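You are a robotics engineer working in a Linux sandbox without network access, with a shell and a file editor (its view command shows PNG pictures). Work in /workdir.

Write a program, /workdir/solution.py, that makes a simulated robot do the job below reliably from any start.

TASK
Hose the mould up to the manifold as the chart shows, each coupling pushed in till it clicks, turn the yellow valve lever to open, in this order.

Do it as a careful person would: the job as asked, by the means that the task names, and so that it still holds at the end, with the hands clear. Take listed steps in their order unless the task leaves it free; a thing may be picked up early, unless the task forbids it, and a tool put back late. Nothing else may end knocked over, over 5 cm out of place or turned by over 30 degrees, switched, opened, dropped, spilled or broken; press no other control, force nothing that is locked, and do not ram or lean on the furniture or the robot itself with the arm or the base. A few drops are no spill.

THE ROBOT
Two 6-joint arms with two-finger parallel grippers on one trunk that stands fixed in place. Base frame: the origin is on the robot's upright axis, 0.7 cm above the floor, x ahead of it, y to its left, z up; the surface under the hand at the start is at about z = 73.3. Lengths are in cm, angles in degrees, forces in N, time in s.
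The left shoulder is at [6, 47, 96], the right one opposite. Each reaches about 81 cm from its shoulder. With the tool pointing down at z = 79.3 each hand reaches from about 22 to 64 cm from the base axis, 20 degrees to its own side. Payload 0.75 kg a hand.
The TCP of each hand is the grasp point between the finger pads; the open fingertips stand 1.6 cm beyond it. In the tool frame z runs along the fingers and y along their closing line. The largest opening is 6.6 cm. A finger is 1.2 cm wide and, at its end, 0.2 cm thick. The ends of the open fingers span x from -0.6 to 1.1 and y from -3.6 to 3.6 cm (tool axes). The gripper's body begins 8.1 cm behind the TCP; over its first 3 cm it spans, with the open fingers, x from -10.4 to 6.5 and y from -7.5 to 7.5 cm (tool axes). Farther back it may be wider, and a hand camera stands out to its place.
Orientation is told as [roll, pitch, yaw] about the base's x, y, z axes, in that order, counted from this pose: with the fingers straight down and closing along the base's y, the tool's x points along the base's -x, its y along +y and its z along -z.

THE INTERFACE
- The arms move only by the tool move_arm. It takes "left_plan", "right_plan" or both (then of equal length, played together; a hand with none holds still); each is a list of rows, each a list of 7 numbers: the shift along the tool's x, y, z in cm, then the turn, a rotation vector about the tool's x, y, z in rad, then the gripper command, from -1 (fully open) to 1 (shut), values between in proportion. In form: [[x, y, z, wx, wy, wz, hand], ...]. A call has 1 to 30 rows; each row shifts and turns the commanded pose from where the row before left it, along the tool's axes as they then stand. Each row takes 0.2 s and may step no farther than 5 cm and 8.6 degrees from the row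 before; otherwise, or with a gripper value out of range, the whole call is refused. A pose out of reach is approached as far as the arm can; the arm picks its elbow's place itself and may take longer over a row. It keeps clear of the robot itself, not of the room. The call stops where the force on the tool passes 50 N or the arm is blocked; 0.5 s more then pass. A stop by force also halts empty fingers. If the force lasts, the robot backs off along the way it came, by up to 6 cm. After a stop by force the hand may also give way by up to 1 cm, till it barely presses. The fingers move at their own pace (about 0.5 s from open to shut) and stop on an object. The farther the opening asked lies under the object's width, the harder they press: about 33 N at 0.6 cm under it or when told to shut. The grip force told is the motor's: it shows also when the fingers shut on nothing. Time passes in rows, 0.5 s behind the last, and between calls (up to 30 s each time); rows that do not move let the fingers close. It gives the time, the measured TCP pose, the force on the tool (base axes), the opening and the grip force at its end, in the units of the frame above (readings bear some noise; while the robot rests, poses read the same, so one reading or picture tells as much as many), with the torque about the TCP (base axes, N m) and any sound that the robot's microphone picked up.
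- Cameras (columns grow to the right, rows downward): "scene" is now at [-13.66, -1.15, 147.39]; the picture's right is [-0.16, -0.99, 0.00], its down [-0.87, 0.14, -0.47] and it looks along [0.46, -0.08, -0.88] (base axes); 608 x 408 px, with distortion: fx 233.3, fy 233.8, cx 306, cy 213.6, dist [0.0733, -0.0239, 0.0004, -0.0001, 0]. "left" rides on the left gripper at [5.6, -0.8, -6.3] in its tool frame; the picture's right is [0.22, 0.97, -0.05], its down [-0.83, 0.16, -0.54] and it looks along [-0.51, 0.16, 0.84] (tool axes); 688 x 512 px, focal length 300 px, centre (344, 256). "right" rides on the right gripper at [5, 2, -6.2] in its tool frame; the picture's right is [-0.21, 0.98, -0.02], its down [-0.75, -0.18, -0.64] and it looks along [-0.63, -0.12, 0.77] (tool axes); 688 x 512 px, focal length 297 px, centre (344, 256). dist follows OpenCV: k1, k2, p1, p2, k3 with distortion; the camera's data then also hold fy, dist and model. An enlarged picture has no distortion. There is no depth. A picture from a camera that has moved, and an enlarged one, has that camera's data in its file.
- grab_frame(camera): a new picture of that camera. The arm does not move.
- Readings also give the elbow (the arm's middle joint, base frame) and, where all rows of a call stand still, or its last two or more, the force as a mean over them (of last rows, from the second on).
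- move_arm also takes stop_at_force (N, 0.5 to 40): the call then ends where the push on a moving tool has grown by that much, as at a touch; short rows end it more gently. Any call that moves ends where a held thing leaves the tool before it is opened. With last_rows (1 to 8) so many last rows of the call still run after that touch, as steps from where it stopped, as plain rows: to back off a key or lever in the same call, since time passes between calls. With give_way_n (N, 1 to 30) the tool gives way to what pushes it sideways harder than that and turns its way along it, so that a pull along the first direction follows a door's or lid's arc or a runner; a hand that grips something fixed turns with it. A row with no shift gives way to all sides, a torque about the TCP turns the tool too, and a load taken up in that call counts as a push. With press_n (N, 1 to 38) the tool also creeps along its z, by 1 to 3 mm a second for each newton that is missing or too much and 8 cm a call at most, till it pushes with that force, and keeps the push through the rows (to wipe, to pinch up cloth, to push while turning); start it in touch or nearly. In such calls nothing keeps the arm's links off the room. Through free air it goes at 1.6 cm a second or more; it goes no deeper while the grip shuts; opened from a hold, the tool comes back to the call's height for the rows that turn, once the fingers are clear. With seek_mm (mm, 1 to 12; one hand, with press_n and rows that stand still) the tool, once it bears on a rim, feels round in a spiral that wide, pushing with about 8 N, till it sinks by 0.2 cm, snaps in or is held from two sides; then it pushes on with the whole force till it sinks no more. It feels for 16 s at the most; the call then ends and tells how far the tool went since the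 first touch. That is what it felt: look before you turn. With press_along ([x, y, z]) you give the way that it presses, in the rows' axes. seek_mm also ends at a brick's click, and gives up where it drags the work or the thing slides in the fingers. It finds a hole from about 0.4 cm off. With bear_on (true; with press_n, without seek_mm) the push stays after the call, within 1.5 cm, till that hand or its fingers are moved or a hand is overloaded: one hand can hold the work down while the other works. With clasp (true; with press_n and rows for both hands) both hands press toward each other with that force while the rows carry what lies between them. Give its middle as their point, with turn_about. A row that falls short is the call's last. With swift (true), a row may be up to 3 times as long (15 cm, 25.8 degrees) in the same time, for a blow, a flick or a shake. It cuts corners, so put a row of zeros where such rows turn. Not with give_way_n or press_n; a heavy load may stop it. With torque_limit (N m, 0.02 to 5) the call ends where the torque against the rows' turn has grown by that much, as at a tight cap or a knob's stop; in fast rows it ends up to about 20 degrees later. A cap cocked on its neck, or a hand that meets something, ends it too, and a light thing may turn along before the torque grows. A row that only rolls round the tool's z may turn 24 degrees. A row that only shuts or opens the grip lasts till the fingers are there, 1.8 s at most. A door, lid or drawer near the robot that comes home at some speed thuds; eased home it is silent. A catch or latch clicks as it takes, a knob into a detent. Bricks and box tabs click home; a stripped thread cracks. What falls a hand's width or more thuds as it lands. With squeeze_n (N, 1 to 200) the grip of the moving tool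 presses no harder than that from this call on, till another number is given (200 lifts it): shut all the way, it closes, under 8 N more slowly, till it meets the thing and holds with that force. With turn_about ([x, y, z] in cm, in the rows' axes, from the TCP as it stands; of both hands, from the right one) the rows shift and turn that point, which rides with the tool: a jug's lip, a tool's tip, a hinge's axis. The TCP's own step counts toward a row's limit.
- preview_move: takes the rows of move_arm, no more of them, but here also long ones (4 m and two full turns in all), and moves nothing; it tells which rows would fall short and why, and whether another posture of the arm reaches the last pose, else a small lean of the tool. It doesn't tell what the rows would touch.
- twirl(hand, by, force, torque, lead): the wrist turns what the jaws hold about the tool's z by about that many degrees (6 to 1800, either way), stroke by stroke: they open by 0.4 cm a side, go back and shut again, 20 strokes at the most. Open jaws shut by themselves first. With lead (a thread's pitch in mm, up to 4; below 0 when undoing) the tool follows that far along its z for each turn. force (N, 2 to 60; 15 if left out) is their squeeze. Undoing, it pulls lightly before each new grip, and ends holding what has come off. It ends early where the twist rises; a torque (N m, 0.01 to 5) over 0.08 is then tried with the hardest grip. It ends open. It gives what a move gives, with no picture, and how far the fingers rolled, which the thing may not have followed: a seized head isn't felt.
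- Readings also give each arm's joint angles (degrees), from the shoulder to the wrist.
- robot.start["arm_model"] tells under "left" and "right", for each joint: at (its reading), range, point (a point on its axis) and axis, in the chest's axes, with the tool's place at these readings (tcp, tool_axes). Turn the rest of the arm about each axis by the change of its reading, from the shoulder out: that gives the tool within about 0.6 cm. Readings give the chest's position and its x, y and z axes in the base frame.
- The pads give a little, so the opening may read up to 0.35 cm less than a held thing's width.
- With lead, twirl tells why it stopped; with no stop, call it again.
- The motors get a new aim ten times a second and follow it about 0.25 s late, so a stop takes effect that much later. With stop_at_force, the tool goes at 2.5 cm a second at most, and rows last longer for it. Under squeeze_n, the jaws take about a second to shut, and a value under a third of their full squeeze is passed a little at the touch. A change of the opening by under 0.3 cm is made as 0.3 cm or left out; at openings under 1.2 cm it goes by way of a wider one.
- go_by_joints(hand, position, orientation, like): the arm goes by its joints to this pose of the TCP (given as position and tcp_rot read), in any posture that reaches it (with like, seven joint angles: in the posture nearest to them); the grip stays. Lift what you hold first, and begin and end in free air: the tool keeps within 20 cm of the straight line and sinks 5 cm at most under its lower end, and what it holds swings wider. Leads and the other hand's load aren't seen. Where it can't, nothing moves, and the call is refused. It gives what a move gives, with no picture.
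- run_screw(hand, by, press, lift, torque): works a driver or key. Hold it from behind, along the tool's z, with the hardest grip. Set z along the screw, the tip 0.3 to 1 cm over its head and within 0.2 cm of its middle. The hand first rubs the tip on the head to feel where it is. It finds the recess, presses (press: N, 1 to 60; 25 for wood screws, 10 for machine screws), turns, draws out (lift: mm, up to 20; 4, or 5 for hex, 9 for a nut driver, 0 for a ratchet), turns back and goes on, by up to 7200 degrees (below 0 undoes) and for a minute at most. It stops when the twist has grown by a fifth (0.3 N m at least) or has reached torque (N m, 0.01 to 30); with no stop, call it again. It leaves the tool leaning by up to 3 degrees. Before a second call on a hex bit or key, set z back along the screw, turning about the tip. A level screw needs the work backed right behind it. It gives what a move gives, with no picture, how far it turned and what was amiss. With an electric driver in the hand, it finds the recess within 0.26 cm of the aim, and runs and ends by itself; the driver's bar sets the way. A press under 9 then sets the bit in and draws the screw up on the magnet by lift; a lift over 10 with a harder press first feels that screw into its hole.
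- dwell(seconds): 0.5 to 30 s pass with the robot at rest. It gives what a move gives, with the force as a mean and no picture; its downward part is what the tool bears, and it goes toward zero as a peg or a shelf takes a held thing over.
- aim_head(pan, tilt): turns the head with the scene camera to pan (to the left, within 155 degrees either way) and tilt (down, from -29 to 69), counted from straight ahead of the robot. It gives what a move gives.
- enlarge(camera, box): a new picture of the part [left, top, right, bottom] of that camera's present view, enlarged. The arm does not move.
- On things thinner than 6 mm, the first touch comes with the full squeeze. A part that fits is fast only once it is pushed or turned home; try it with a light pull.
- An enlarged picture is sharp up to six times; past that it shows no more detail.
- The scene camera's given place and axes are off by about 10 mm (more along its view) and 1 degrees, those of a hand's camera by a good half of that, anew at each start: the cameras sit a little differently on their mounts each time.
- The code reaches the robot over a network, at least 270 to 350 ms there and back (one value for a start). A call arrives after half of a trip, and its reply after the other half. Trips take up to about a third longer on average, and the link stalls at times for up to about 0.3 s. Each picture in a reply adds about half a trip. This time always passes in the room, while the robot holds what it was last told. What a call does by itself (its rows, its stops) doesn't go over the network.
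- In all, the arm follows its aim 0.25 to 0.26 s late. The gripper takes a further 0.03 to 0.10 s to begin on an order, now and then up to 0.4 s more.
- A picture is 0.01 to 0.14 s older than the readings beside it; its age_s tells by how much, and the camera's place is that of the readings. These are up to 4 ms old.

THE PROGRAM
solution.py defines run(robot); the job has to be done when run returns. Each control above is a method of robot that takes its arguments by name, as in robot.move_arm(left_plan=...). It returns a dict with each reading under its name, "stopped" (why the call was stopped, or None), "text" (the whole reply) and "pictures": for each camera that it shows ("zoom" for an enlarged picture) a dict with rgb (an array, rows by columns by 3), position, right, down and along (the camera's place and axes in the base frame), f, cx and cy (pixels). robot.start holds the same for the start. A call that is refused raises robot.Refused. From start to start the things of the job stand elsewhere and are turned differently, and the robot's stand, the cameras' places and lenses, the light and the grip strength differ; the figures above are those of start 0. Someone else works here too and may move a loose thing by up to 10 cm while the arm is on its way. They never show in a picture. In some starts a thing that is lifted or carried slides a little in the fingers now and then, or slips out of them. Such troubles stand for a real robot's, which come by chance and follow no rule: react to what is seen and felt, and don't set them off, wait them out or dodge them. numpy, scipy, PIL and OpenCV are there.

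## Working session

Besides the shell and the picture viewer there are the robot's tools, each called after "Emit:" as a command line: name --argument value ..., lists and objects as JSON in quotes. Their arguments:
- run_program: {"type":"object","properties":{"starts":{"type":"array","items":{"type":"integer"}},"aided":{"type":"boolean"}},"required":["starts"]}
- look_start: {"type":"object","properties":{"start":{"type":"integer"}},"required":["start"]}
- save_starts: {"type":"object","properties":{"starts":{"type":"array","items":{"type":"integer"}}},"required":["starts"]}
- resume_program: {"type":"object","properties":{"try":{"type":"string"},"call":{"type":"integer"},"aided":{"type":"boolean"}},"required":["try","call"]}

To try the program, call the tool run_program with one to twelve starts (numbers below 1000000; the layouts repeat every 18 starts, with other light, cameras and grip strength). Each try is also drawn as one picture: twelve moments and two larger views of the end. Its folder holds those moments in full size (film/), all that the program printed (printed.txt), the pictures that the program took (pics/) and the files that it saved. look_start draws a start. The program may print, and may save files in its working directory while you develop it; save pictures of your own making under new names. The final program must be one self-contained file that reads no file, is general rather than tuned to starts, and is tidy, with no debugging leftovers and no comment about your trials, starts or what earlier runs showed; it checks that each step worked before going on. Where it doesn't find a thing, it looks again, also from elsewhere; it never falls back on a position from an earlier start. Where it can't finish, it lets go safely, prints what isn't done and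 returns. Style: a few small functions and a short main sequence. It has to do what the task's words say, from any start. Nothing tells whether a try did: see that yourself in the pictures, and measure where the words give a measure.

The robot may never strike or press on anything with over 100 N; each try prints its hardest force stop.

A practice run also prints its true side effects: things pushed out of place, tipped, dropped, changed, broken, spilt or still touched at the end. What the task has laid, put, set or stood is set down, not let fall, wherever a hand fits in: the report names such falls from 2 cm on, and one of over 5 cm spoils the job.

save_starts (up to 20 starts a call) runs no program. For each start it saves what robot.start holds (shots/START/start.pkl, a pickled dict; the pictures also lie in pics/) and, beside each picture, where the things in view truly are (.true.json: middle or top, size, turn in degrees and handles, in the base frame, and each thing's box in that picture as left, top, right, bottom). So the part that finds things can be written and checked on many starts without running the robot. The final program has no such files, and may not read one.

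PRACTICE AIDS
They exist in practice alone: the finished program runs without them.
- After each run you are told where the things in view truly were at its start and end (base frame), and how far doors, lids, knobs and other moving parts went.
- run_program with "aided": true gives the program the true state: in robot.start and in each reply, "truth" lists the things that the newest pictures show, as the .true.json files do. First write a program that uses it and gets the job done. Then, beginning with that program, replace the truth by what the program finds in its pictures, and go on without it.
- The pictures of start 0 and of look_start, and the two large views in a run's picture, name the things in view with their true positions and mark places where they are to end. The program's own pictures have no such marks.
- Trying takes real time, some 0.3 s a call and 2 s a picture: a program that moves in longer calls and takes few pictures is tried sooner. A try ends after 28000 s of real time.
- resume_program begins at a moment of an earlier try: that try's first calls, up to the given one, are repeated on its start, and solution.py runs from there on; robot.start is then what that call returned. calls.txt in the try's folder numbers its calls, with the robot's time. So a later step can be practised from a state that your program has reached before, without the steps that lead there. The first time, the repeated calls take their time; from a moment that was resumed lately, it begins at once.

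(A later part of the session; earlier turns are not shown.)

```bash
cd /workdir && cat src/d_find* src/e_arm*
```

```text
# ---------------------------------------------------------------- finding things

BENCH_MIDDLE = np.array([52.0, 0, 79])
SEEN_FROM = 27  # nearer than that, the robot's own front may hide the bench from the head
SPACING = 0.43  # of the points along a traced hose


def blur(image, sigma):
    return cv2.GaussianBlur(image.astype(np.float32), (0, 0), sigma)


def look_map(view, look, sigma):
    """How much each part of the picture has that look, up to 1."""
    brightness = view.rgb.max(-1)
    if look == "light":
        level = np.log(view.rgb.min(-1) + 40)
        return np.clip((blur(level, sigma) - blur(level, 4 * sigma)) * 4, -0.3, 1)
    if look == "ring":
        return np.interp(look_map(view, "brass", sigma), [0, 0.15, 0.45, 0.7], [0, 1, 1, 0])
    if look == "dark":
        return blur(brightness < 0.62 * np.percentile(brightness, 75), sigma)
    match = has_colour(blur(view.rgb, 0.7), look)
    if look == "black":
        around = ndimage.grey_closing(blur(view.rgb[..., 1], sigma), int(25 * sigma) + 1)
        match = match * np.interp((blur(brightness, sigma) + 5) / (around + 5), [0.4, 0.85], [1, 0])
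    return blur(match, sigma)


def grid(*spans):
    """All combinations of steps; a span is (half width, step)."""
    ticks = [np.arange(-round(half / step), round(half / step) + 1) * step for half, step in spans]
    return np.stack(np.meshgrid(*ticks, indexing="ij"), -1).reshape(-1, len(spans))


def search(view, spots, maps, places, yaws):
    """The level pose, out of these places and yaws, where the spots look most as they should."""
    best = -np.inf, None
    for yaw in yaws:
        score = np.zeros(len(places))
        turn = frame(yaw=yaw)
        for point, look, weight in spots:
            pixels = np.rint(view.project(places + place(turn, point))).astype(int)
            shown = view.shows(pixels, 0)
            score[shown] += weight * maps[look][pixels[shown, 1], pixels[shown, 0]]
        if score.max() > best[0]:
            best = score.max(), frame(places[score.argmax()], yaw=yaw)
    return best


def coarse_pose(view, shape, places, yaws, grain=0.5):
    sigma = grain * view.scale(places.mean(0))
    maps = {look: look_map(view, look, sigma) * (view.hidden == 0)
            for look in {spot[1] for spot in shape.spots}}
    return search(view, shape.spots, maps, places, yaws)[1]


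def find_block(view, name, guess, span, tilt):
    """The pose of the mould or manifold near `guess`, or None."""
    shape = SHAPES[name]
    places = guess[:3, 3] + grid((span, 0.4), (span, 0.4), (span, 1)) @ view.pose[:3, :3].T
    pose = coarse_pose(view, shape, places, heading(guess) + np.arange(-9, 10, 3))
    outline = shape.outline
    if name == "mould" and unit(place(inv(pose), view.pose[:3, 3]))[0] > -0.25:
        outline = Outline(*(field[outline.points[:, 0] > 0.1] for field in outline))
    pose, hits = fit(view, pose, outline, 0.6, (3, 3, 3, tilt, tilt, 6))
    return pose if hits.mean() > 0.42 else None


def find_camera_mount(view):
    """The true pose of a hand's camera, given a view of its open fingers in the hand's frame."""
    shape = SHAPES["fingers"]
    places = grid((1.4, 0.1), (1.4, 0.1), (2.6, 0.2)) @ view.pose[:3, :3].T
    pose = coarse_pose(view, shape, places, [0], grain=0.08)
    pose, hits = fit(view, pose, shape.outline, 0.25, (2, 2, 2, 0.4, 0.4, 0.4))
    return inv(pose) @ view.pose if hits.mean() > 0.92 else None


def read_chart(view):
    """The ports of each hose, from the colour of the line under each dot. Hides the chart."""
    brass = has_colour(blur(view.rgb, 0.7), "brass")
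    _, _, stats, dots = cv2.connectedComponentsWithStats(brass.astype(np.uint8))
    width, height, area = stats[:, 2:].T
    dots = dots[(area > 12) & (area > 0.5 * width * height) & (width < 2 * height) & (width < 40)]
    dots = dots[np.argsort(dots[:, 0])]
    for first, last in combinations(dots, 2):
        along = last - first
        down = along[::-1] * [-1, 1]
        u, v = np.array([along, down]) @ (dots - first).T / (along @ along)
        row = dots[(abs(v) < 0.012) & (abs(u - 0.5) < 0.51)]
        if len(row) != len(PORTS):
            continue
        chart = {"blue": [], "black": [], "red": []}
        for port, dot in zip(PORTS, row):
            rgb = view.sample(dot + 0.06 * down + np.linspace(-0.04, 0.04, 41)[:, None] * along)
            ink = rgb[rgb.min(1).argmin()]
            chart[next((c for c in ("red", "blue") if has_colour(ink, c)), "black")].append(port)
        if all(len(ports) == 2 for ports in chart.values()):
            view.hide_pixels(first + ((0.5, 0.05) + grid((0.6, 0.6), (0.35, 0.35))) @ [along, down])
            return chart
    return None


def blobs(mask, least):
    _, _, stats, middles = cv2.connectedComponentsWithStats(mask.astype(np.uint8))
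    return middles[1:][stats[1:, 4] >= least]


def middle_line(points, start, bridge):
    """The longest line through these points near `start`, in order from there to its far end."""
    near = KDTree(points).query_ball_point(np.unique(np.round(points), axis=0), 1.2)
    points = np.array([points[rows].mean(0) for rows in near if len(rows) > 12] or [start])
    gaps = norm(points[:, None] - points, axis=2)
    vanishing = points[:, 0] < SEEN_FROM
    along = dijkstra(gaps ** 1.5 * (gaps < np.where(np.outer(vanishing, vanishing), 20, bridge)))
    far = norm(points - start, axis=1)
    along = along[np.argmax(np.isfinite(along) @ np.maximum(40 - far, 1) - far)]
    return points[np.argsort(along)[:np.isfinite(along).sum()]]


def fit_coupling(view, colour, guesses, reach, slack):
    """The best fit from these guesses: the share of its outline that shows, and its pose."""
    best = -1, None
    for guess in guesses:
        if best[0] < 0.75:
            pose, hits = fit(view, guess, partial(coupling_outline, colour), reach, slack)
            coloured = has_colour(view.sample(view.project(place(pose, SLEEVE))), colour)
            score = hits.sum() / max(len(hits), 55) * (coloured.mean() > 0.3)
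            if score > best[0] + 0.08:
                best = score, pose
    return best


def find_couplings(view, colour, height, leeway):
    """The couplings of that colour that lie about level near that height, the clearest first."""
    spots = [(point, colour, 1 / 9) for point in SLEEVE]
    spots += [((0, y, 0), colour, -0.15) for y in (-1.5, 1.5)]
    spots += [((x, 0, z), "brass", 0.35) for x, z in ((1.55, 0.75), (2.2, 0.3), (2.7, 0.1))]
    spots += [((-1.9, 0, 0.55), colour, -0.2), ((-3, 0, 0), colour, 0.2), ((0, 0, 0), "brass", -1)]
    eye = view.pose[:3, 3]
    scale = view.f / (1.25 * (eye[2] - height))
    maps = {look: look_map(view, look, 0.12 * scale) for look in (colour, "brass")}
    tips = view.on_level(blobs(maps["brass"] > 0.4, 0.1 * scale ** 2), height)
    found = []
    for tip in tips[norm(tips - eye, axis=1) < 2.4 * (eye[2] - height)]:
        places = tip + grid((3, 0.25), (3, 0.25), (0, 1))
        score, pose = search(view, spots, maps, places, range(0, 360, 12))
        if score > 1:
            guesses = [pose @ frame((0, -yaw / 25, 0), yaw=yaw) for yaw in (0, -12, 12, -24, 24)]
            score, pose = fit_coupling(view, colour, guesses, 0.4, (5, 5, leeway, 0.1, 15, 20))
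            filled = view.sample(view.project(place(pose, SLEEVE)), maps[colour]).mean()
            if score > 0.6 and filled > 0.4:
                found.append((score, pose))
    found = [pose for _, pose in sorted(found, key=itemgetter(0), reverse=True)]
    return [pose for i, pose in enumerate(found)
            if all(norm(pose[:3, 3] - other[:3, 3]) > 1.5 for other in found[:i])]


# ---------------------------------------------------------------- the arms

OPEN = 6.6
BODY = 18.5  # the robot's own front
# Corners of the hand's rail and bracket, and of its camera in the camera's frame.
PALM = [*product((-2.8, 2.8), (-7.5, -5, -2, 2, 5, 7.5), [8.1]),
        *product((6.5, 10.4), (-2.2, 2.2), [9.6])]
CAMERA = list(product((-1, 1), (-1, 1), (-2, 0)))
JOINT_RANGES = np.array([[-120, -40, 18, -85, 10, -168], [120, 78.5, 152, 85, 120, 168]])
STIFFNESS = np.array([7000, 30000, 30000, 7500, 15000, 1000])  # of the joints, N cm a radian
SLACK = np.radians([0.4, 2.2, 1.4, 0.8, 1.2, 0.8])  # what a joint's command loses in turning back
MOST_LAG = np.radians(6.7)  # a joint that lags much more counts as blocked


def about_y(angle):
    c, s = np.cos(angle), np.sin(angle)
    return np.array([[c, 0, s], [0, 1, 0], [-s, 0, c]])


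def about_z(angle):
    c, s = np.cos(angle), np.sin(angle)
    return np.array([[c, -s, 0], [s, c, 0], [0, 0, 1]])


class Arm:
    """One arm. Its hand's frame lies at the TCP: x away from the camera, z up the fingers."""

    def __init__(self, robot, side):
        self.robot, self.side, self.reply = robot, side, robot.start
        model = robot.start["arm_model"][side]
        points = np.array(model["point"])
        self.shoulder = points[1] + robot.start["chest position"]
        self.links = norm(np.diff([points[1], points[3], points[5], model["tcp"]], axis=0), axis=1)
        self.home = frame((27, np.sign(self.shoulder[1]) * 52, 108))
        self.offsets = np.zeros(6)  # true joint angles less the motors' angles
        self.aim, self.jaws = self.pose(), OPEN
        self.given_mount = inv(self.aim) @ View(robot.start["pictures"][side]).pose
        self.mount = self.given_mount
        self.lead = np.zeros(6)  # how far the command has to run ahead of the hand
        self.sounds = []

    def __getitem__(self, reading):
        return self.reply[f"{self.side}_{reading}"]

    def angles(self):
        return self.joints(frame(self["position"], *self["tcp_rot"])) + self.offsets

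    def pose(self):
        return self.pose_at(self.angles())

    def joints(self, pose):
        """The joint angles for that pose, or for the nearest one that the arm stretches to."""
        upper, fore, hand = self.links
        wrist = pose[:3, 3] + hand * pose[:3, 2] - self.shoulder
        bend = (wrist @ wrist - upper ** 2 - fore ** 2) / (2 * upper * fore)
        elbow = np.arccos(np.clip(bend, -1, np.cos(np.radians(JOINT_RANGES[0, 2] - 1))))
        shoulder = np.arccos(unit(wrist)[2]) - np.angle(upper + fore * np.exp(1j * elbow))
        waist = np.arctan2(wrist[1], wrist[0])
        rest = (about_z(waist) @ about_y(shoulder + elbow)).T @ pose[:3, :3] * [-1, 1, -1]
        way = np.copysign(1, rest[0, 2])
        return np.array([waist, shoulder, elbow, np.arctan2(way * rest[1, 2], way * rest[0, 2]),
                         way * np.arccos(rest[2, 2]),
                         np.arctan2(way * rest[2, 1], -way * rest[2, 0])])

    def pose_at(self, joints):
        upper = about_z(joints[0]) @ about_y(joints[1])
        fore = upper @ about_y(joints[2])
        hand = fore @ about_z(joints[3]) @ about_y(joints[4]) @ about_z(joints[5])
        pose = np.eye(4)
        pose[:3, :3] = hand * [-1, 1, -1]
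        pose[:3, 3] = self.shoulder + self.links @ [upper[:, 2], fore[:, 2], hand[:, 2]]
        return pose

    def spare(self, pose):
        """Degrees left before a joint leaves its useful range; below 0 out of reach."""
        return np.min((np.degrees(self.joints(pose)) - JOINT_RANGES) * [[1], [-1]])

    def corners(self, width):
        """Points on the outside of the hand at that opening, in the hand's frame."""
        fingers = finger(width, 1, range(8)) + finger(width, -1, range(8))
        return np.r_[fingers, PALM, place(self.mount, CAMERA)]

    def within_reach(self, pose):
        ahead = max(0, BODY - place(pose, self.corners(0))[:, 0].min())
        return self.pose_at(self.joints(frame((ahead, 0, 0)) @ pose))

    def path(self, start, goal, count):
        """Poses along the straight line, turned as the joints would turn them."""
        poses = [self.pose_at(joints)
                 for joints in np.linspace(self.joints(start), self.joints(goal), count + 1)]
        for pose, position in zip(poses, np.linspace(start[:3, 3], goal[:3, 3], count + 1)):
            pose[:3, 3] = position
        return [start, *map(self.within_reach, poses[1:])]

    def move(self, *poses, step=3.0, rest=1, **guard):
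        """Lead the commanded pose through these poses, by so many cm a row."""
        rows = []
        for pose in poses:
            pose = self.pose_at(self.joints(pose) - self.offsets)
            sizes = norm(steps(self.path(self.aim, pose, 8)).reshape(-1, 2, 3), axis=2) * [8, 190]
            path = self.path(self.aim, pose, int(sizes.max() / step) + 1)
            rows += list(steps(path))
            self.aim = path[-1]
        rows = [[*map(float, row * np.tile([-1, 1, -1], 2)), float(1 - 2 * self.jaws / OPEN)]
                for row in rows + [np.zeros(6)] * rest]
        for i in range(0, len(rows), 30):
            self.reply = self.robot.move_arm(**{f"{self.side}_plan": rows[i:i + 30]}, **guard)
            if self.reply.get("heard"):
                self.sounds.append(self.reply["heard"])
                note('heard', self.reply["heard"])  #DEV
            self.check_arrival()

    def check_arrival(self):
        if self.reply["stopped"] or "out of reach" in self.reply["text"]:
            note('STOP', [v for k, v in self.reply.items() if k == 'stopped' or 'reach' in k])  #DEV
            self.aim = frame(self["position"], *self["tcp_rot"])
            raise Stopped(f"the {self.side} arm was stopped")

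    def swing(self, pose):
        """Go by the joints. This also sets the commanded pose anew."""
        self.reply = self.robot.go_by_joints(
            hand=self.side, position=pose[:3, 3].tolist(),
            orientation=Rotation.from_matrix(pose[:3, :3]).as_euler("xyz", degrees=True).tolist(),
            like=np.degrees(np.insert(self.joints(pose), 2, 0)).tolist())
        self.aim = pose
        self.check_arrival()

    def go_home(self):
        """Leave the head camera's view."""
        try:
            self.swing(self.home)
        except self.robot.Refused:
            self.move(self.home)
            self.swing(self.home)

    def ease(self, *poses, learn=0.0, **guard):
        """Glide through near poses, and learn that share of the miss at the last. Gives the miss.

        The joints stick and jump in small moves, but trail an even move always alike.
        """
        self.move(*(pose @ twist(self.lead) for pose in poses), step=0.6, **guard)
        miss = untwist(inv(poses[-1]) @ self.pose())
        self.lead = self.lead - learn * miss
        return miss

    def feel(self, pose, learn=0.0):
        """Glide to that pose, unless something resists."""
        push = unit((self.pose() - pose)[:3, 3]) @ self["wrist_force"]
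        return self.ease(pose, learn=learn, stop_at_force=float(np.clip(28 - push, 18, 40)))

    def press(self, pose, point, force, step=0.6):
        """Command the joints so far past `pose` that the hand exerts that force at `point`."""
        joints = self.joints(pose @ twist(self.lead))
        local = place(inv(self.pose_at(joints)), point)
        levers = [(place(self.pose_at(joints + d), local) - point) * 1e4 for d in 1e-4 * np.eye(6)]
        ahead = joints + levers @ force / STIFFNESS - self.angles()
        self.move(self.pose_at(self.angles() + ahead.clip(-MOST_LAG, MOST_LAG)), step=step)

    def grip(self, width):
        self.jaws = width
        self.move()

    def look(self, point=None, width=None):
        """The camera's view, or its enlarged view of so many cm around a point."""
        camera = self.pose() @ self.mount
        view = take_view(self.robot, self.side, camera, point, width)
        view.pose = camera
        for side in (-1, 1):
            if self.jaws or side * self.mount[1, 3] > self["opening"] / 2:
                view.hide(place(self.pose(), finger(self["opening"], side, (0, 5))))
        return view


def take_view(robot, name, camera=None, point=None, width=None):
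    if point is None:
        return View(robot.grab_frame(camera=name)["pictures"][name])
    lens = View(robot.start["pictures"][name])
    lens.pose = camera
    half = lens.size / 2 * np.clip(width * lens.scale(point) / lens.size[0], 1 / 6, 0.95)
    middle = np.clip(lens.project(point), half, lens.size - half)
    box = [int(edge) for edge in np.r_[middle - half, middle + half]]
    return View(robot.enlarge(camera=name, box=box)["pictures"]["zoom"])
```

```bash
cd /workdir && cat src/f_bench* src/g_plan*
```

```text
# ---------------------------------------------------------------- the bench

class Bench:
    """What is known of the work, in one frame that both arms and the head camera share."""

    def __init__(self, robot):
        self.robot = robot
        self.arms = [Arm(robot, "left"), Arm(robot, "right")]
        self.blocks, self.hoses, self.chart, self.plugged = {}, {}, None, set()
        self.clicks = {}  # the push at which the coupling that is now in each port has clicked
        self.tugged = []  # the places that hoses have been drawn to
        self.over_loops = 18.5  # how high to pass over hung hoses, which may stand up
        self.head, self.head_fix = None, np.eye(4)

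    def aim_head(self, pan, tilt):
        self.robot.aim_head(pan=pan, tilt=tilt)
        self.head = take_view(self.robot, "scene").pose

    def look(self, point, width):
        camera = self.head @ self.head_fix
        view = take_view(self.robot, "scene", camera, np.asarray(point, float), width)
        view.pose = camera
        return view

    def port(self, name):
        block, y = PORTS[name]
        return self.blocks[block] @ frame((0, y, 0))

    def colour(self, name):
        return next(colour for colour, names in self.chart.items() if name in names)

    def anchors(self, colour):
        """Where that hose leaves the ports that it is plugged into."""
        return [place(self.port(name), EXIT) for name in self.chart[colour] if name in self.plugged]

    def top(self):
        return self.blocks["manifold"][2, 3] - PORT_HEIGHT


def first_found(what, attempts):
    for found in attempts:
        if found is not None:
            return found
    raise Failed(f"{what} was not found")


def find_block_anywhere(bench, view, name):
    """Look closely at the likeliest places of a block in this view of the head camera."""
    places = BENCH_MIDDLE + grid((28, 0.7), (45, 0.7), (0, 1))
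    for _ in range(3):
        guess = coarse_pose(view, SHAPES[name], places, range(-115, 116, 5), grain=0.6)
        pose = find_block(bench.look(guess[:3, 3], 40), name, guess, 1, 1)
        if pose is not None:
            view.hide(place(pose, [spot[0] for spot in SHAPES[name].spots]))
            return pose
        places = places[norm(places - guess[:3, 3], axis=1) > 4]
    return None


def overviews(bench):
    for pan, tilt, y, width in ((-4, 52, 5, 125), (15, 45, 25, 90), (-10, 48, -10, 90),
                                (0, 50, 0, 150)):
        bench.aim_head(pan, tilt)
        yield bench.look(BENCH_MIDDLE + (3, y, 0), width)


def finger_views(arm):
    for yaw in (0, 25, -25, 50, -50):
        arm.move(frame((32, arm.home[1, 3] * 0.55, 100), yaw=yaw), rest=2)
        view = take_view(arm.robot, arm.side)
        view.pose = arm.given_mount
        yield view


def viewpoints(arm, block, count):
    """Widely different poses, well above the work, from which the hand sees a block's ports."""
    poses = []
    for yaw, tilt, roll, far in product((0, -20, 20, -40, 40), (32, 22, 0), (0, -20, 20), (27, 34)):
        down = np.radians(tilt + 42 if tilt else 40)
        lens = arm.mount[:3, 3] * (1, 0 if tilt else -2, 1)
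        target = lens + far * np.array([np.cos(down), 0, -np.sin(down)])
        pose = frame(block[:3, 3], roll, -tilt, heading(block) + yaw) @ frame(-target)
        if arm.spare(pose) > 5 and pose[2, 3] > block[2, 3] + 10 and 28 < pose[0, 3] < 56:
            poses.append(pose)
    chosen = poses[:1]
    while 0 < len(chosen) < min(count, len(poses)):
        chosen.append(max(poses, key=lambda p: min(norm(p[:3, :3] - q[:3, :3]) for q in chosen)))
    return sorted(chosen, key=heading)


def solve_offsets(bench, sightings):
    """Fit the arms' joint offsets and the blocks' level poses to what the hands have seen."""
    seen = dict(bench.blocks)

    def misfit(x):
        for arm, offsets in zip(bench.arms, x[:12].reshape(2, 6)):
            arm.offsets = np.radians(offsets)
        for (name, pose), step in zip(seen.items(), x[12:].reshape(2, 4)):
            bench.blocks[name] = frame(pose[:3, 3] + step[:3], yaw=heading(pose) + step[3])
        errors = [untwist(inv(bench.blocks[name]) @ arm.pose_at(angles + arm.offsets) @ relative)
                  for arm, angles, name, relative in sightings]
        misfit.e = np.array(errors)  #DEV
        return np.r_[np.ravel(errors / np.repeat([0.12, 0.01], 3)),
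                     x / np.r_[[0.7, 0.7, 0.7, 3, 3, 3] * 2, [5] * 8]]

    misfit(least_squares(misfit, np.zeros(20), loss="soft_l1", f_scale=2).x)
    note('calib', len(sightings), np.sqrt((misfit.e**2).mean(0))*[1,1,1,57,57,57], *[np.degrees(a.offsets) for a in bench.arms], *bench.blocks.values())  #DEV
    return seen


def align_head(bench, view, seen):
    """Correct the head camera's pose so that it sees the blocks where the hands do."""
    def pixels(blocks):
        points = [place(blocks[name], SHAPES[name].outline.points[::9]) for name in seen]
        return view.project(np.concatenate(points)).ravel()

    def misfit(step):
        view.pose = bench.head @ twist(step)
        return np.r_[(pixels(bench.blocks) - wanted) / 0.5, step / np.repeat([1.5, 0.015], 3)]

    view.pose = bench.head
    wanted = pixels(seen)
    bench.head_fix = twist(least_squares(misfit, np.zeros(6)).x)
    note('head', bench.head_fix)  #DEV


def survey(bench):
    """Read the chart, find the blocks, and calibrate cameras and arms on them."""
    for arm in bench.arms:
        arm.mount = first_found("a finger", map(find_camera_mount, finger_views(arm)))
        arm.go_home()
    for view in overviews(bench):
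        bench.chart = read_chart(view) or bench.chart
        bench.blocks = {name: find_block_anywhere(bench, view, name) for name in SOLIDS}
        if all(found is not None for found in (bench.chart, *bench.blocks.values())):
            break
    else:
        raise Failed("the chart, the mould or the manifold was not found")
    sightings = []
    for arm in bench.arms:
        for name, block in bench.blocks.items():
            for pose in viewpoints(arm, block, 4):
                arm.move(pose, rest=3)
                found = find_block(arm.look(block[:3, 3], 36), name, block, 5, 8)
                note('sight', arm.side, name, arm.pose(), found)  #DEV
                if found is not None:
                    sightings.append((arm, arm.angles(), name, inv(arm.pose()) @ found))
        arm.move(raised(arm.pose(), 8), rest=0)
        arm.go_home()
        if sum(sighting[0] is arm for sighting in sightings) < 2:
            raise Failed(f"the {arm.side} hand does not see the ports")
    align_head(bench, view, solve_offsets(bench, sightings))


# ---------------------------------------------------------------- room and reach

# How far the hand may lean back over the hose, and how well it then sees both tip and port.
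TILTS = {-2: 0.55, 4: 0.7, 10: 0.85, 16: 1, 22: 0.85, 28: 0.3}
GRIPS = {tilt: frame((-0.4, 0, -0.85), pitch=tilt) for tilt in TILTS}  # a coupling in the hand
STRADDLE = 3.3  # the opening that passes over a sleeve

Way = namedtuple("Way", "comfort arm grip")


def clearances(bench, points):
    """How far these points are from the blocks and the plugged couplings."""
    solids = [(bench.blocks[name], *box, 0) for name in SOLIDS for box in SOLIDS[name]]
    solids += [(bench.port(name), (-6, 0, 0), (0, 0, 0), SLEEVE_RADIUS) for name in bench.plugged]
    least = np.inf
    for pose, low, high, rounding in solids:
        local = place(inv(pose), points)
        least = np.minimum(least, norm(local - np.clip(local, low, high), axis=-1) - rounding)
    return least


def comfort(bench, arm, pose):
    """Up to 1 where the hand has room and reach to spare, below 0 where it can't go."""
    points = place(pose, arm.corners(STRADDLE))
    room = min(clearances(bench, points).min(), points[:, 0].min() - BODY)
    return min(arm.spare(pose) / 25, 2.5 * (room - 0.2), 1)


def lane(bench, name):
    """The length and the bend (degrees a cm) of a run-up to that port with room for the hose."""
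    def room(choice):
        length, bend = choice
        start = bench.port(name) @ frame(yaw=bend * (length + 0.6)) @ frame((-length - TIP, 0, 0))
        return min(clearances(bench, place(start, [(-2.2, 0, 0), (-4.2, 0, 0)])).min(), 0.6)

    return max([(3, 0), (1.4, 0), (1.4, 4), (1.4, -4)], key=room)


def at_port(bench, name, roll, grip, depth, aside=0):
    """The hand's pose when the tip is at that depth, in the lane or beside it."""
    skew = lane(bench, name)[1] * (0.6 - depth + 4 * abs(aside))
    return (bench.port(name) @ frame(yaw=skew) @ frame((depth - TIP, 0, 0), roll)
            @ frame((0, aside, 0)) @ inv(grip))


def best_roll(bench, arm, grip, name):
    """The comfort of plugging with this grip, and the sideways lean that gives it."""
    def worst(roll):
        return min(comfort(bench, arm, end @ frame(roll=roll) @ inv(grip))
                   for end in ends) * (1 - abs(roll) / 100)

    ends = [at_port(bench, name, 0, frame(), depth)
            for depth in (-lane(bench, name)[0], TIP - COLLAR)]
    return max((worst(roll), roll) for roll in range(-36, 37, 6))


def plugging_ways(bench, name):
    """The better ways to reach that port, with their comfort as a share of the best."""
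    ways = [Way(best_roll(bench, arm, grip, name)[0] * TILTS[tilt], arm, grip)
            for arm, (tilt, grip) in product(bench.arms, GRIPS.items())]
    best = max(way.comfort for way in ways)
    if best <= 0:
        raise Failed("no hand can get at it")
    return [way._replace(comfort=way.comfort / best) for way in ways if way.comfort > 0.35 * best]


def span(bench, colour):
    """The length of a taut hose between its ports, round the mould's nearer corner if need be."""
    start, end = (place(inv(bench.blocks["mould"]) @ bench.port(name), EXIT)
                  for name in bench.chart[colour])
    corner = np.array([-0.5, np.copysign(12, start[1]), 0])
    hindered = abs(start[1]) > 12 and np.cross(corner - end, start - end)[2] * start[1] < 0
    return norm(start - corner) + norm(end - corner) if hindered else norm(start - end)


def servable(bench, name):
    """Whether a hand and the hose can get to that port; prints why not."""
    colour = bench.colour(name)
    try:
        plugging_ways(bench, name)
        if name == bench.chart[colour][1] and span(bench, colour) > LONGEST_HOSE:
            raise Failed(f"the {colour} hose is too short for the way the mould stands")
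    except Failed as why:
        print(f"Port {name}: {why}.")
        return False
    return True


def plugging_order(bench):
    """The mould's own loop from the right, then the other ports from the left."""
    def turn(name):
        across = any(PORTS[port][0] == "manifold" for port in bench.chart[bench.colour(name)])
        return list(PORTS).index(name) * (1 if across else -1)

    return sorted(PORTS, key=turn)


def carrying_ways(bench):
    """The ways to take hold on the bench; a sideways lean is for tight places only."""
    grips = [(1 - abs(tilt - 22) / 40, grip) for tilt, grip in GRIPS.items()]
    grips += [(0.15, raised(GRIPS[tilt], -0.2) @ frame(roll=roll))
              for tilt, roll in product((4, 22), (-16, 16))]
    return [Way(ease, arm, grip) for arm, (ease, grip) in product(bench.arms, grips)]


def best_way(bench, ways, *ends):
    """The best of these ways for a hand that also has to reach a coupling at these poses."""
    def rated(way):
        rest = min(comfort(bench, way.arm, end @ inv(way.grip)) for end in ends)
        return way._replace(comfort=min(way.comfort, 2 * rest))

    return max(map(rated, ways), key=itemgetter(0), default=Way(-1, None, None))


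def other_hoses(bench, colour):
    return np.concatenate([points for other, points in bench.hoses.items() if other != colour])


def room_at(bench, colour, places, above=0):
    """How far fingers that come down on these places stay from blocks and hoses in their way."""
    stubs = [place(bench.port(name), np.linspace(0, (-9, 0, -1), 10)) for name in bench.plugged]
    others = np.concatenate([other_hoses(bench, colour), *stubs])
    others = others[others[:, 2] > bench.top() + above]
    flare = np.interp(others[:, 2] - bench.top(), [1, 4], [0, 2])
    gaps = norm((places[..., None, :] - others) * FLAT, axis=-1) - flare
    return np.minimum(gaps.min(-1, initial=np.inf), clearances(bench, places) - 1)


def sidestep(bench, colour, end):
    """How far to its left to straddle a coupling, so that no finger lands on a hose beside it."""
    landings = place(end, [(0, 1.8, -0.3), (0, -1.8, -0.3)])
    left, right = distance(landings, other_hoses(bench, colour)).clip(max=1.9)
    return np.clip(left - right, -0.6, 0.6)


def room_later(bench, name, places):
    """The room at these places once the hoses that come before that port's have been hung."""
    order, room = plugging_order(bench), np.inf
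    for colour in {bench.colour(port) for port in set(order[:order.index(name)]) - bench.plugged}:
        if colour != bench.colour(name):
            legs = [place(bench.port(port), np.linspace(0, (-16, 0, 0), 10))
                    for port in bench.chart[colour]]
            room = min(room, np.min(distance(places * FLAT, np.linspace(*legs, 10) * FLAT)) - 1.5)
    return room


def free_spot(bench, name, end):
    """The way to carry that end to a free spot from where a hand gets on to its port; the spot."""
    def merit(spot):
        body = place(spot, [(-3, 0, 0), (0, 0, 0), (2, 0, 0)])
        return (6 * min(*room_at(bench, colour, body), room_later(bench, name, body), 4)
                - norm(body[1] - place(port, (-16, 0, 0))) - 0.7 * norm(body[1] - end[:3, 3]))

    colour, port, onward = bench.colour(name), bench.port(name), plugging_ways(bench, name)
    places = (45, 0, bench.top() + SLEEVE_RADIUS) + grid((18, 1.5), (45, 1.5), (0, 1))
    for anchor in bench.anchors(colour):
        far = distance(places, anchor)
        places = places[(far > NARROWEST_LOOP) & (far < max(norm(place(port, EXIT) - anchor), 24))]
    spots = [frame(point, yaw=np.clip(heading(pointing(point, point - end[:3, 3])), -most, most))
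             for point in places for most in (20, 50)]
    easiest = best_way(bench, carrying_ways(bench), end).comfort
    ways = [way for way in carrying_ways(bench) if way.comfort > 0.35 * easiest]
    for spring, spot in product((2.5, 1, 0), sorted(spots, key=merit, reverse=True)[:700]):
        if all(best_way(bench, onward, spot @ frame((x, y, 0))).comfort > 0.05
               for x, y in ((spring, spring), (spring, -spring), (-spring / 2, 0))):
            way = best_way(bench, ways, end, spot)
            if way.comfort > 0.05:
                return way, spot
    raise Failed("no hand can bring the coupling to a free spot")


def snags(bench, colour, way, poses):
    """Whether the hand's camera would sweep through another hose between these poses."""
    ends = [place(pose @ inv(way.grip) @ way.arm.mount, CAMERA) for pose in poses]
    return distance(np.linspace(*ends, 6), other_hoses(bench, colour)).min() < 1.5


def tug_merits(bench, colour, end, hold, goals):
    """Best are short, untried pulls with room that leave the end free and pointing ahead."""
    leash, trails = norm(end - hold), unit(end - goals)
    ends = goals + leash * trails
    on_the_way = room_at(bench, colour, np.linspace(hold[None], goals, 7), above=1.5).min(0)
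    return (8 * min(room_at(bench, colour, hold), 3) - leash * (2 + leash / 20)
            + np.interp(on_the_way, [-1, 0.5, 3], [-60, 2, 12])
            + 6 * np.minimum(room_at(bench, colour, ends), ends[:, 0] - BODY - 6).clip(max=5)
            + 30 * np.minimum(trails[:, 0], 0.7)
            + distance(goals, end) - 1.3 * distance(goals, hold)
            - 8 * sum(distance(goals, tried) < 4 for tried in bench.tugged[-5:]))


def best_tug(bench, colour, end):
    """The way to draw the end at that place into the open, and the hose's poses in that pull."""
    own, tugs = bench.hoses[colour], []
    pulls = np.concatenate([circle(0, far, "", axes=(0, 1), count=18).points for far in (6, 9, 12)])
    for i in np.flatnonzero((own[:, 2] < bench.top() + 2) & (distance(own, end) > 4))[::2]:
        near = own[distance(own, own[i]) < 2]
        axis = np.linalg.svd(near - near.mean(0))[2][0] * FLAT
        point = np.r_[own[i, :2], bench.top() + 0.7]
        goals = point + pulls
        draws = distance(goals, end) > norm(end - point) + 3
        for anchor in bench.anchors(colour):
            draws &= distance(goals, anchor) < max(norm(point - anchor) + 1, 0.85 * SPACING * i - 3)
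        merits = tug_merits(bench, colour, end, point, goals)
        tugs += [(merit, pointing(point, way), pointing(goal, way))
                 for merit, goal in zip(merits[draws], goals[draws]) for way in (axis, -axis)]
    for _, *poses in sorted(tugs, key=itemgetter(0), reverse=True):
        ways = [way for way in carrying_ways(bench) if not snags(bench, colour, way, poses)]
        way = best_way(bench, ways, *poses)
        if way.comfort > 0.2:
            return way, *poses
    raise Failed(f"no hand can get at the {colour} hose")


def route(bench, arm, colour, goal):
    """Poses that lead a held coupling round the blocks, and round or else over hanging hoses."""
    def lifted(pose, height):
        return raised(pose, bench.top() + height - pose[2, 3])

    def room(poses):
        points = np.concatenate([place(pose, body) for pose in poses])
        return clearances(bench, points).min() if min(map(arm.spare, poses)) > -4 else -1

    def hooks(poses):
        gaps = distance([pose[:3, 3] for pose in poses], loops)
        return gaps.min() < min(2.5, 0.9 * gaps[0])

    def cost(poses):
        places = np.array([pose[:3, 3] for pose in poses])
        low, arch = places[0, 2] < bench.top() + 8, places[1, 2] - places[0, 2]
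        gaps = distance(np.linspace(places[::2], places[1:2], 12) * FLAT, loops * FLAT)
        crossing = gaps.min() < min(5, 0.9 * gaps[0].min())
        for anchor in bench.anchors(colour):
            first, middle, last = distance(places, anchor)
            crossing += 3.0 * (middle > max(first, 24 if low else last) + 1)
        detour = norm(places[1] - raised(midway, arch)[:3, 3])
        return detour + 200 * crossing if low else 3 * detour + (40 - arch) * crossing

    start, body = arm.pose(), np.r_[arm.corners(2), [(2.6, 0, -2), (-3, 0, -1), (0, 0, -1.8)]]
    loops = np.reshape([point for other, points in bench.hoses.items() for point in points
                        if len(bench.anchors(other)) == 2], (-1, 3))
    midway = lifted(arm.path(start, goal, 2)[1], 9.3)
    heights = [(z, z) for z in (3.5, 6.5, 9.3, 11.5, 14.5)] + [(11.5, bench.over_loops)]
    routes = [(lifted(start, z), lifted(frame(aside) @ midway, peak), lifted(goal, max(z, 9.3)))
              for z, peak in heights for aside in grid((18, 3), (18, 3), (0, 1))]
    for first, via, last in sorted(routes, key=cost):
        needed = np.clip(0.8 * room([first, last]), 0.8, 2.5)
        if room([via]) <= needed:
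            continue
        path = arm.path(first, via, 10) + arm.path(via, last, 10)
        if room(path) > needed and not hooks(path):
            note('route', first[:3, 3], via[:3, 3], last[:3, 3], cost((first, via, last)))  #DEV
            return first, via, last
    raise Failed("there is no way round the blocks")
```

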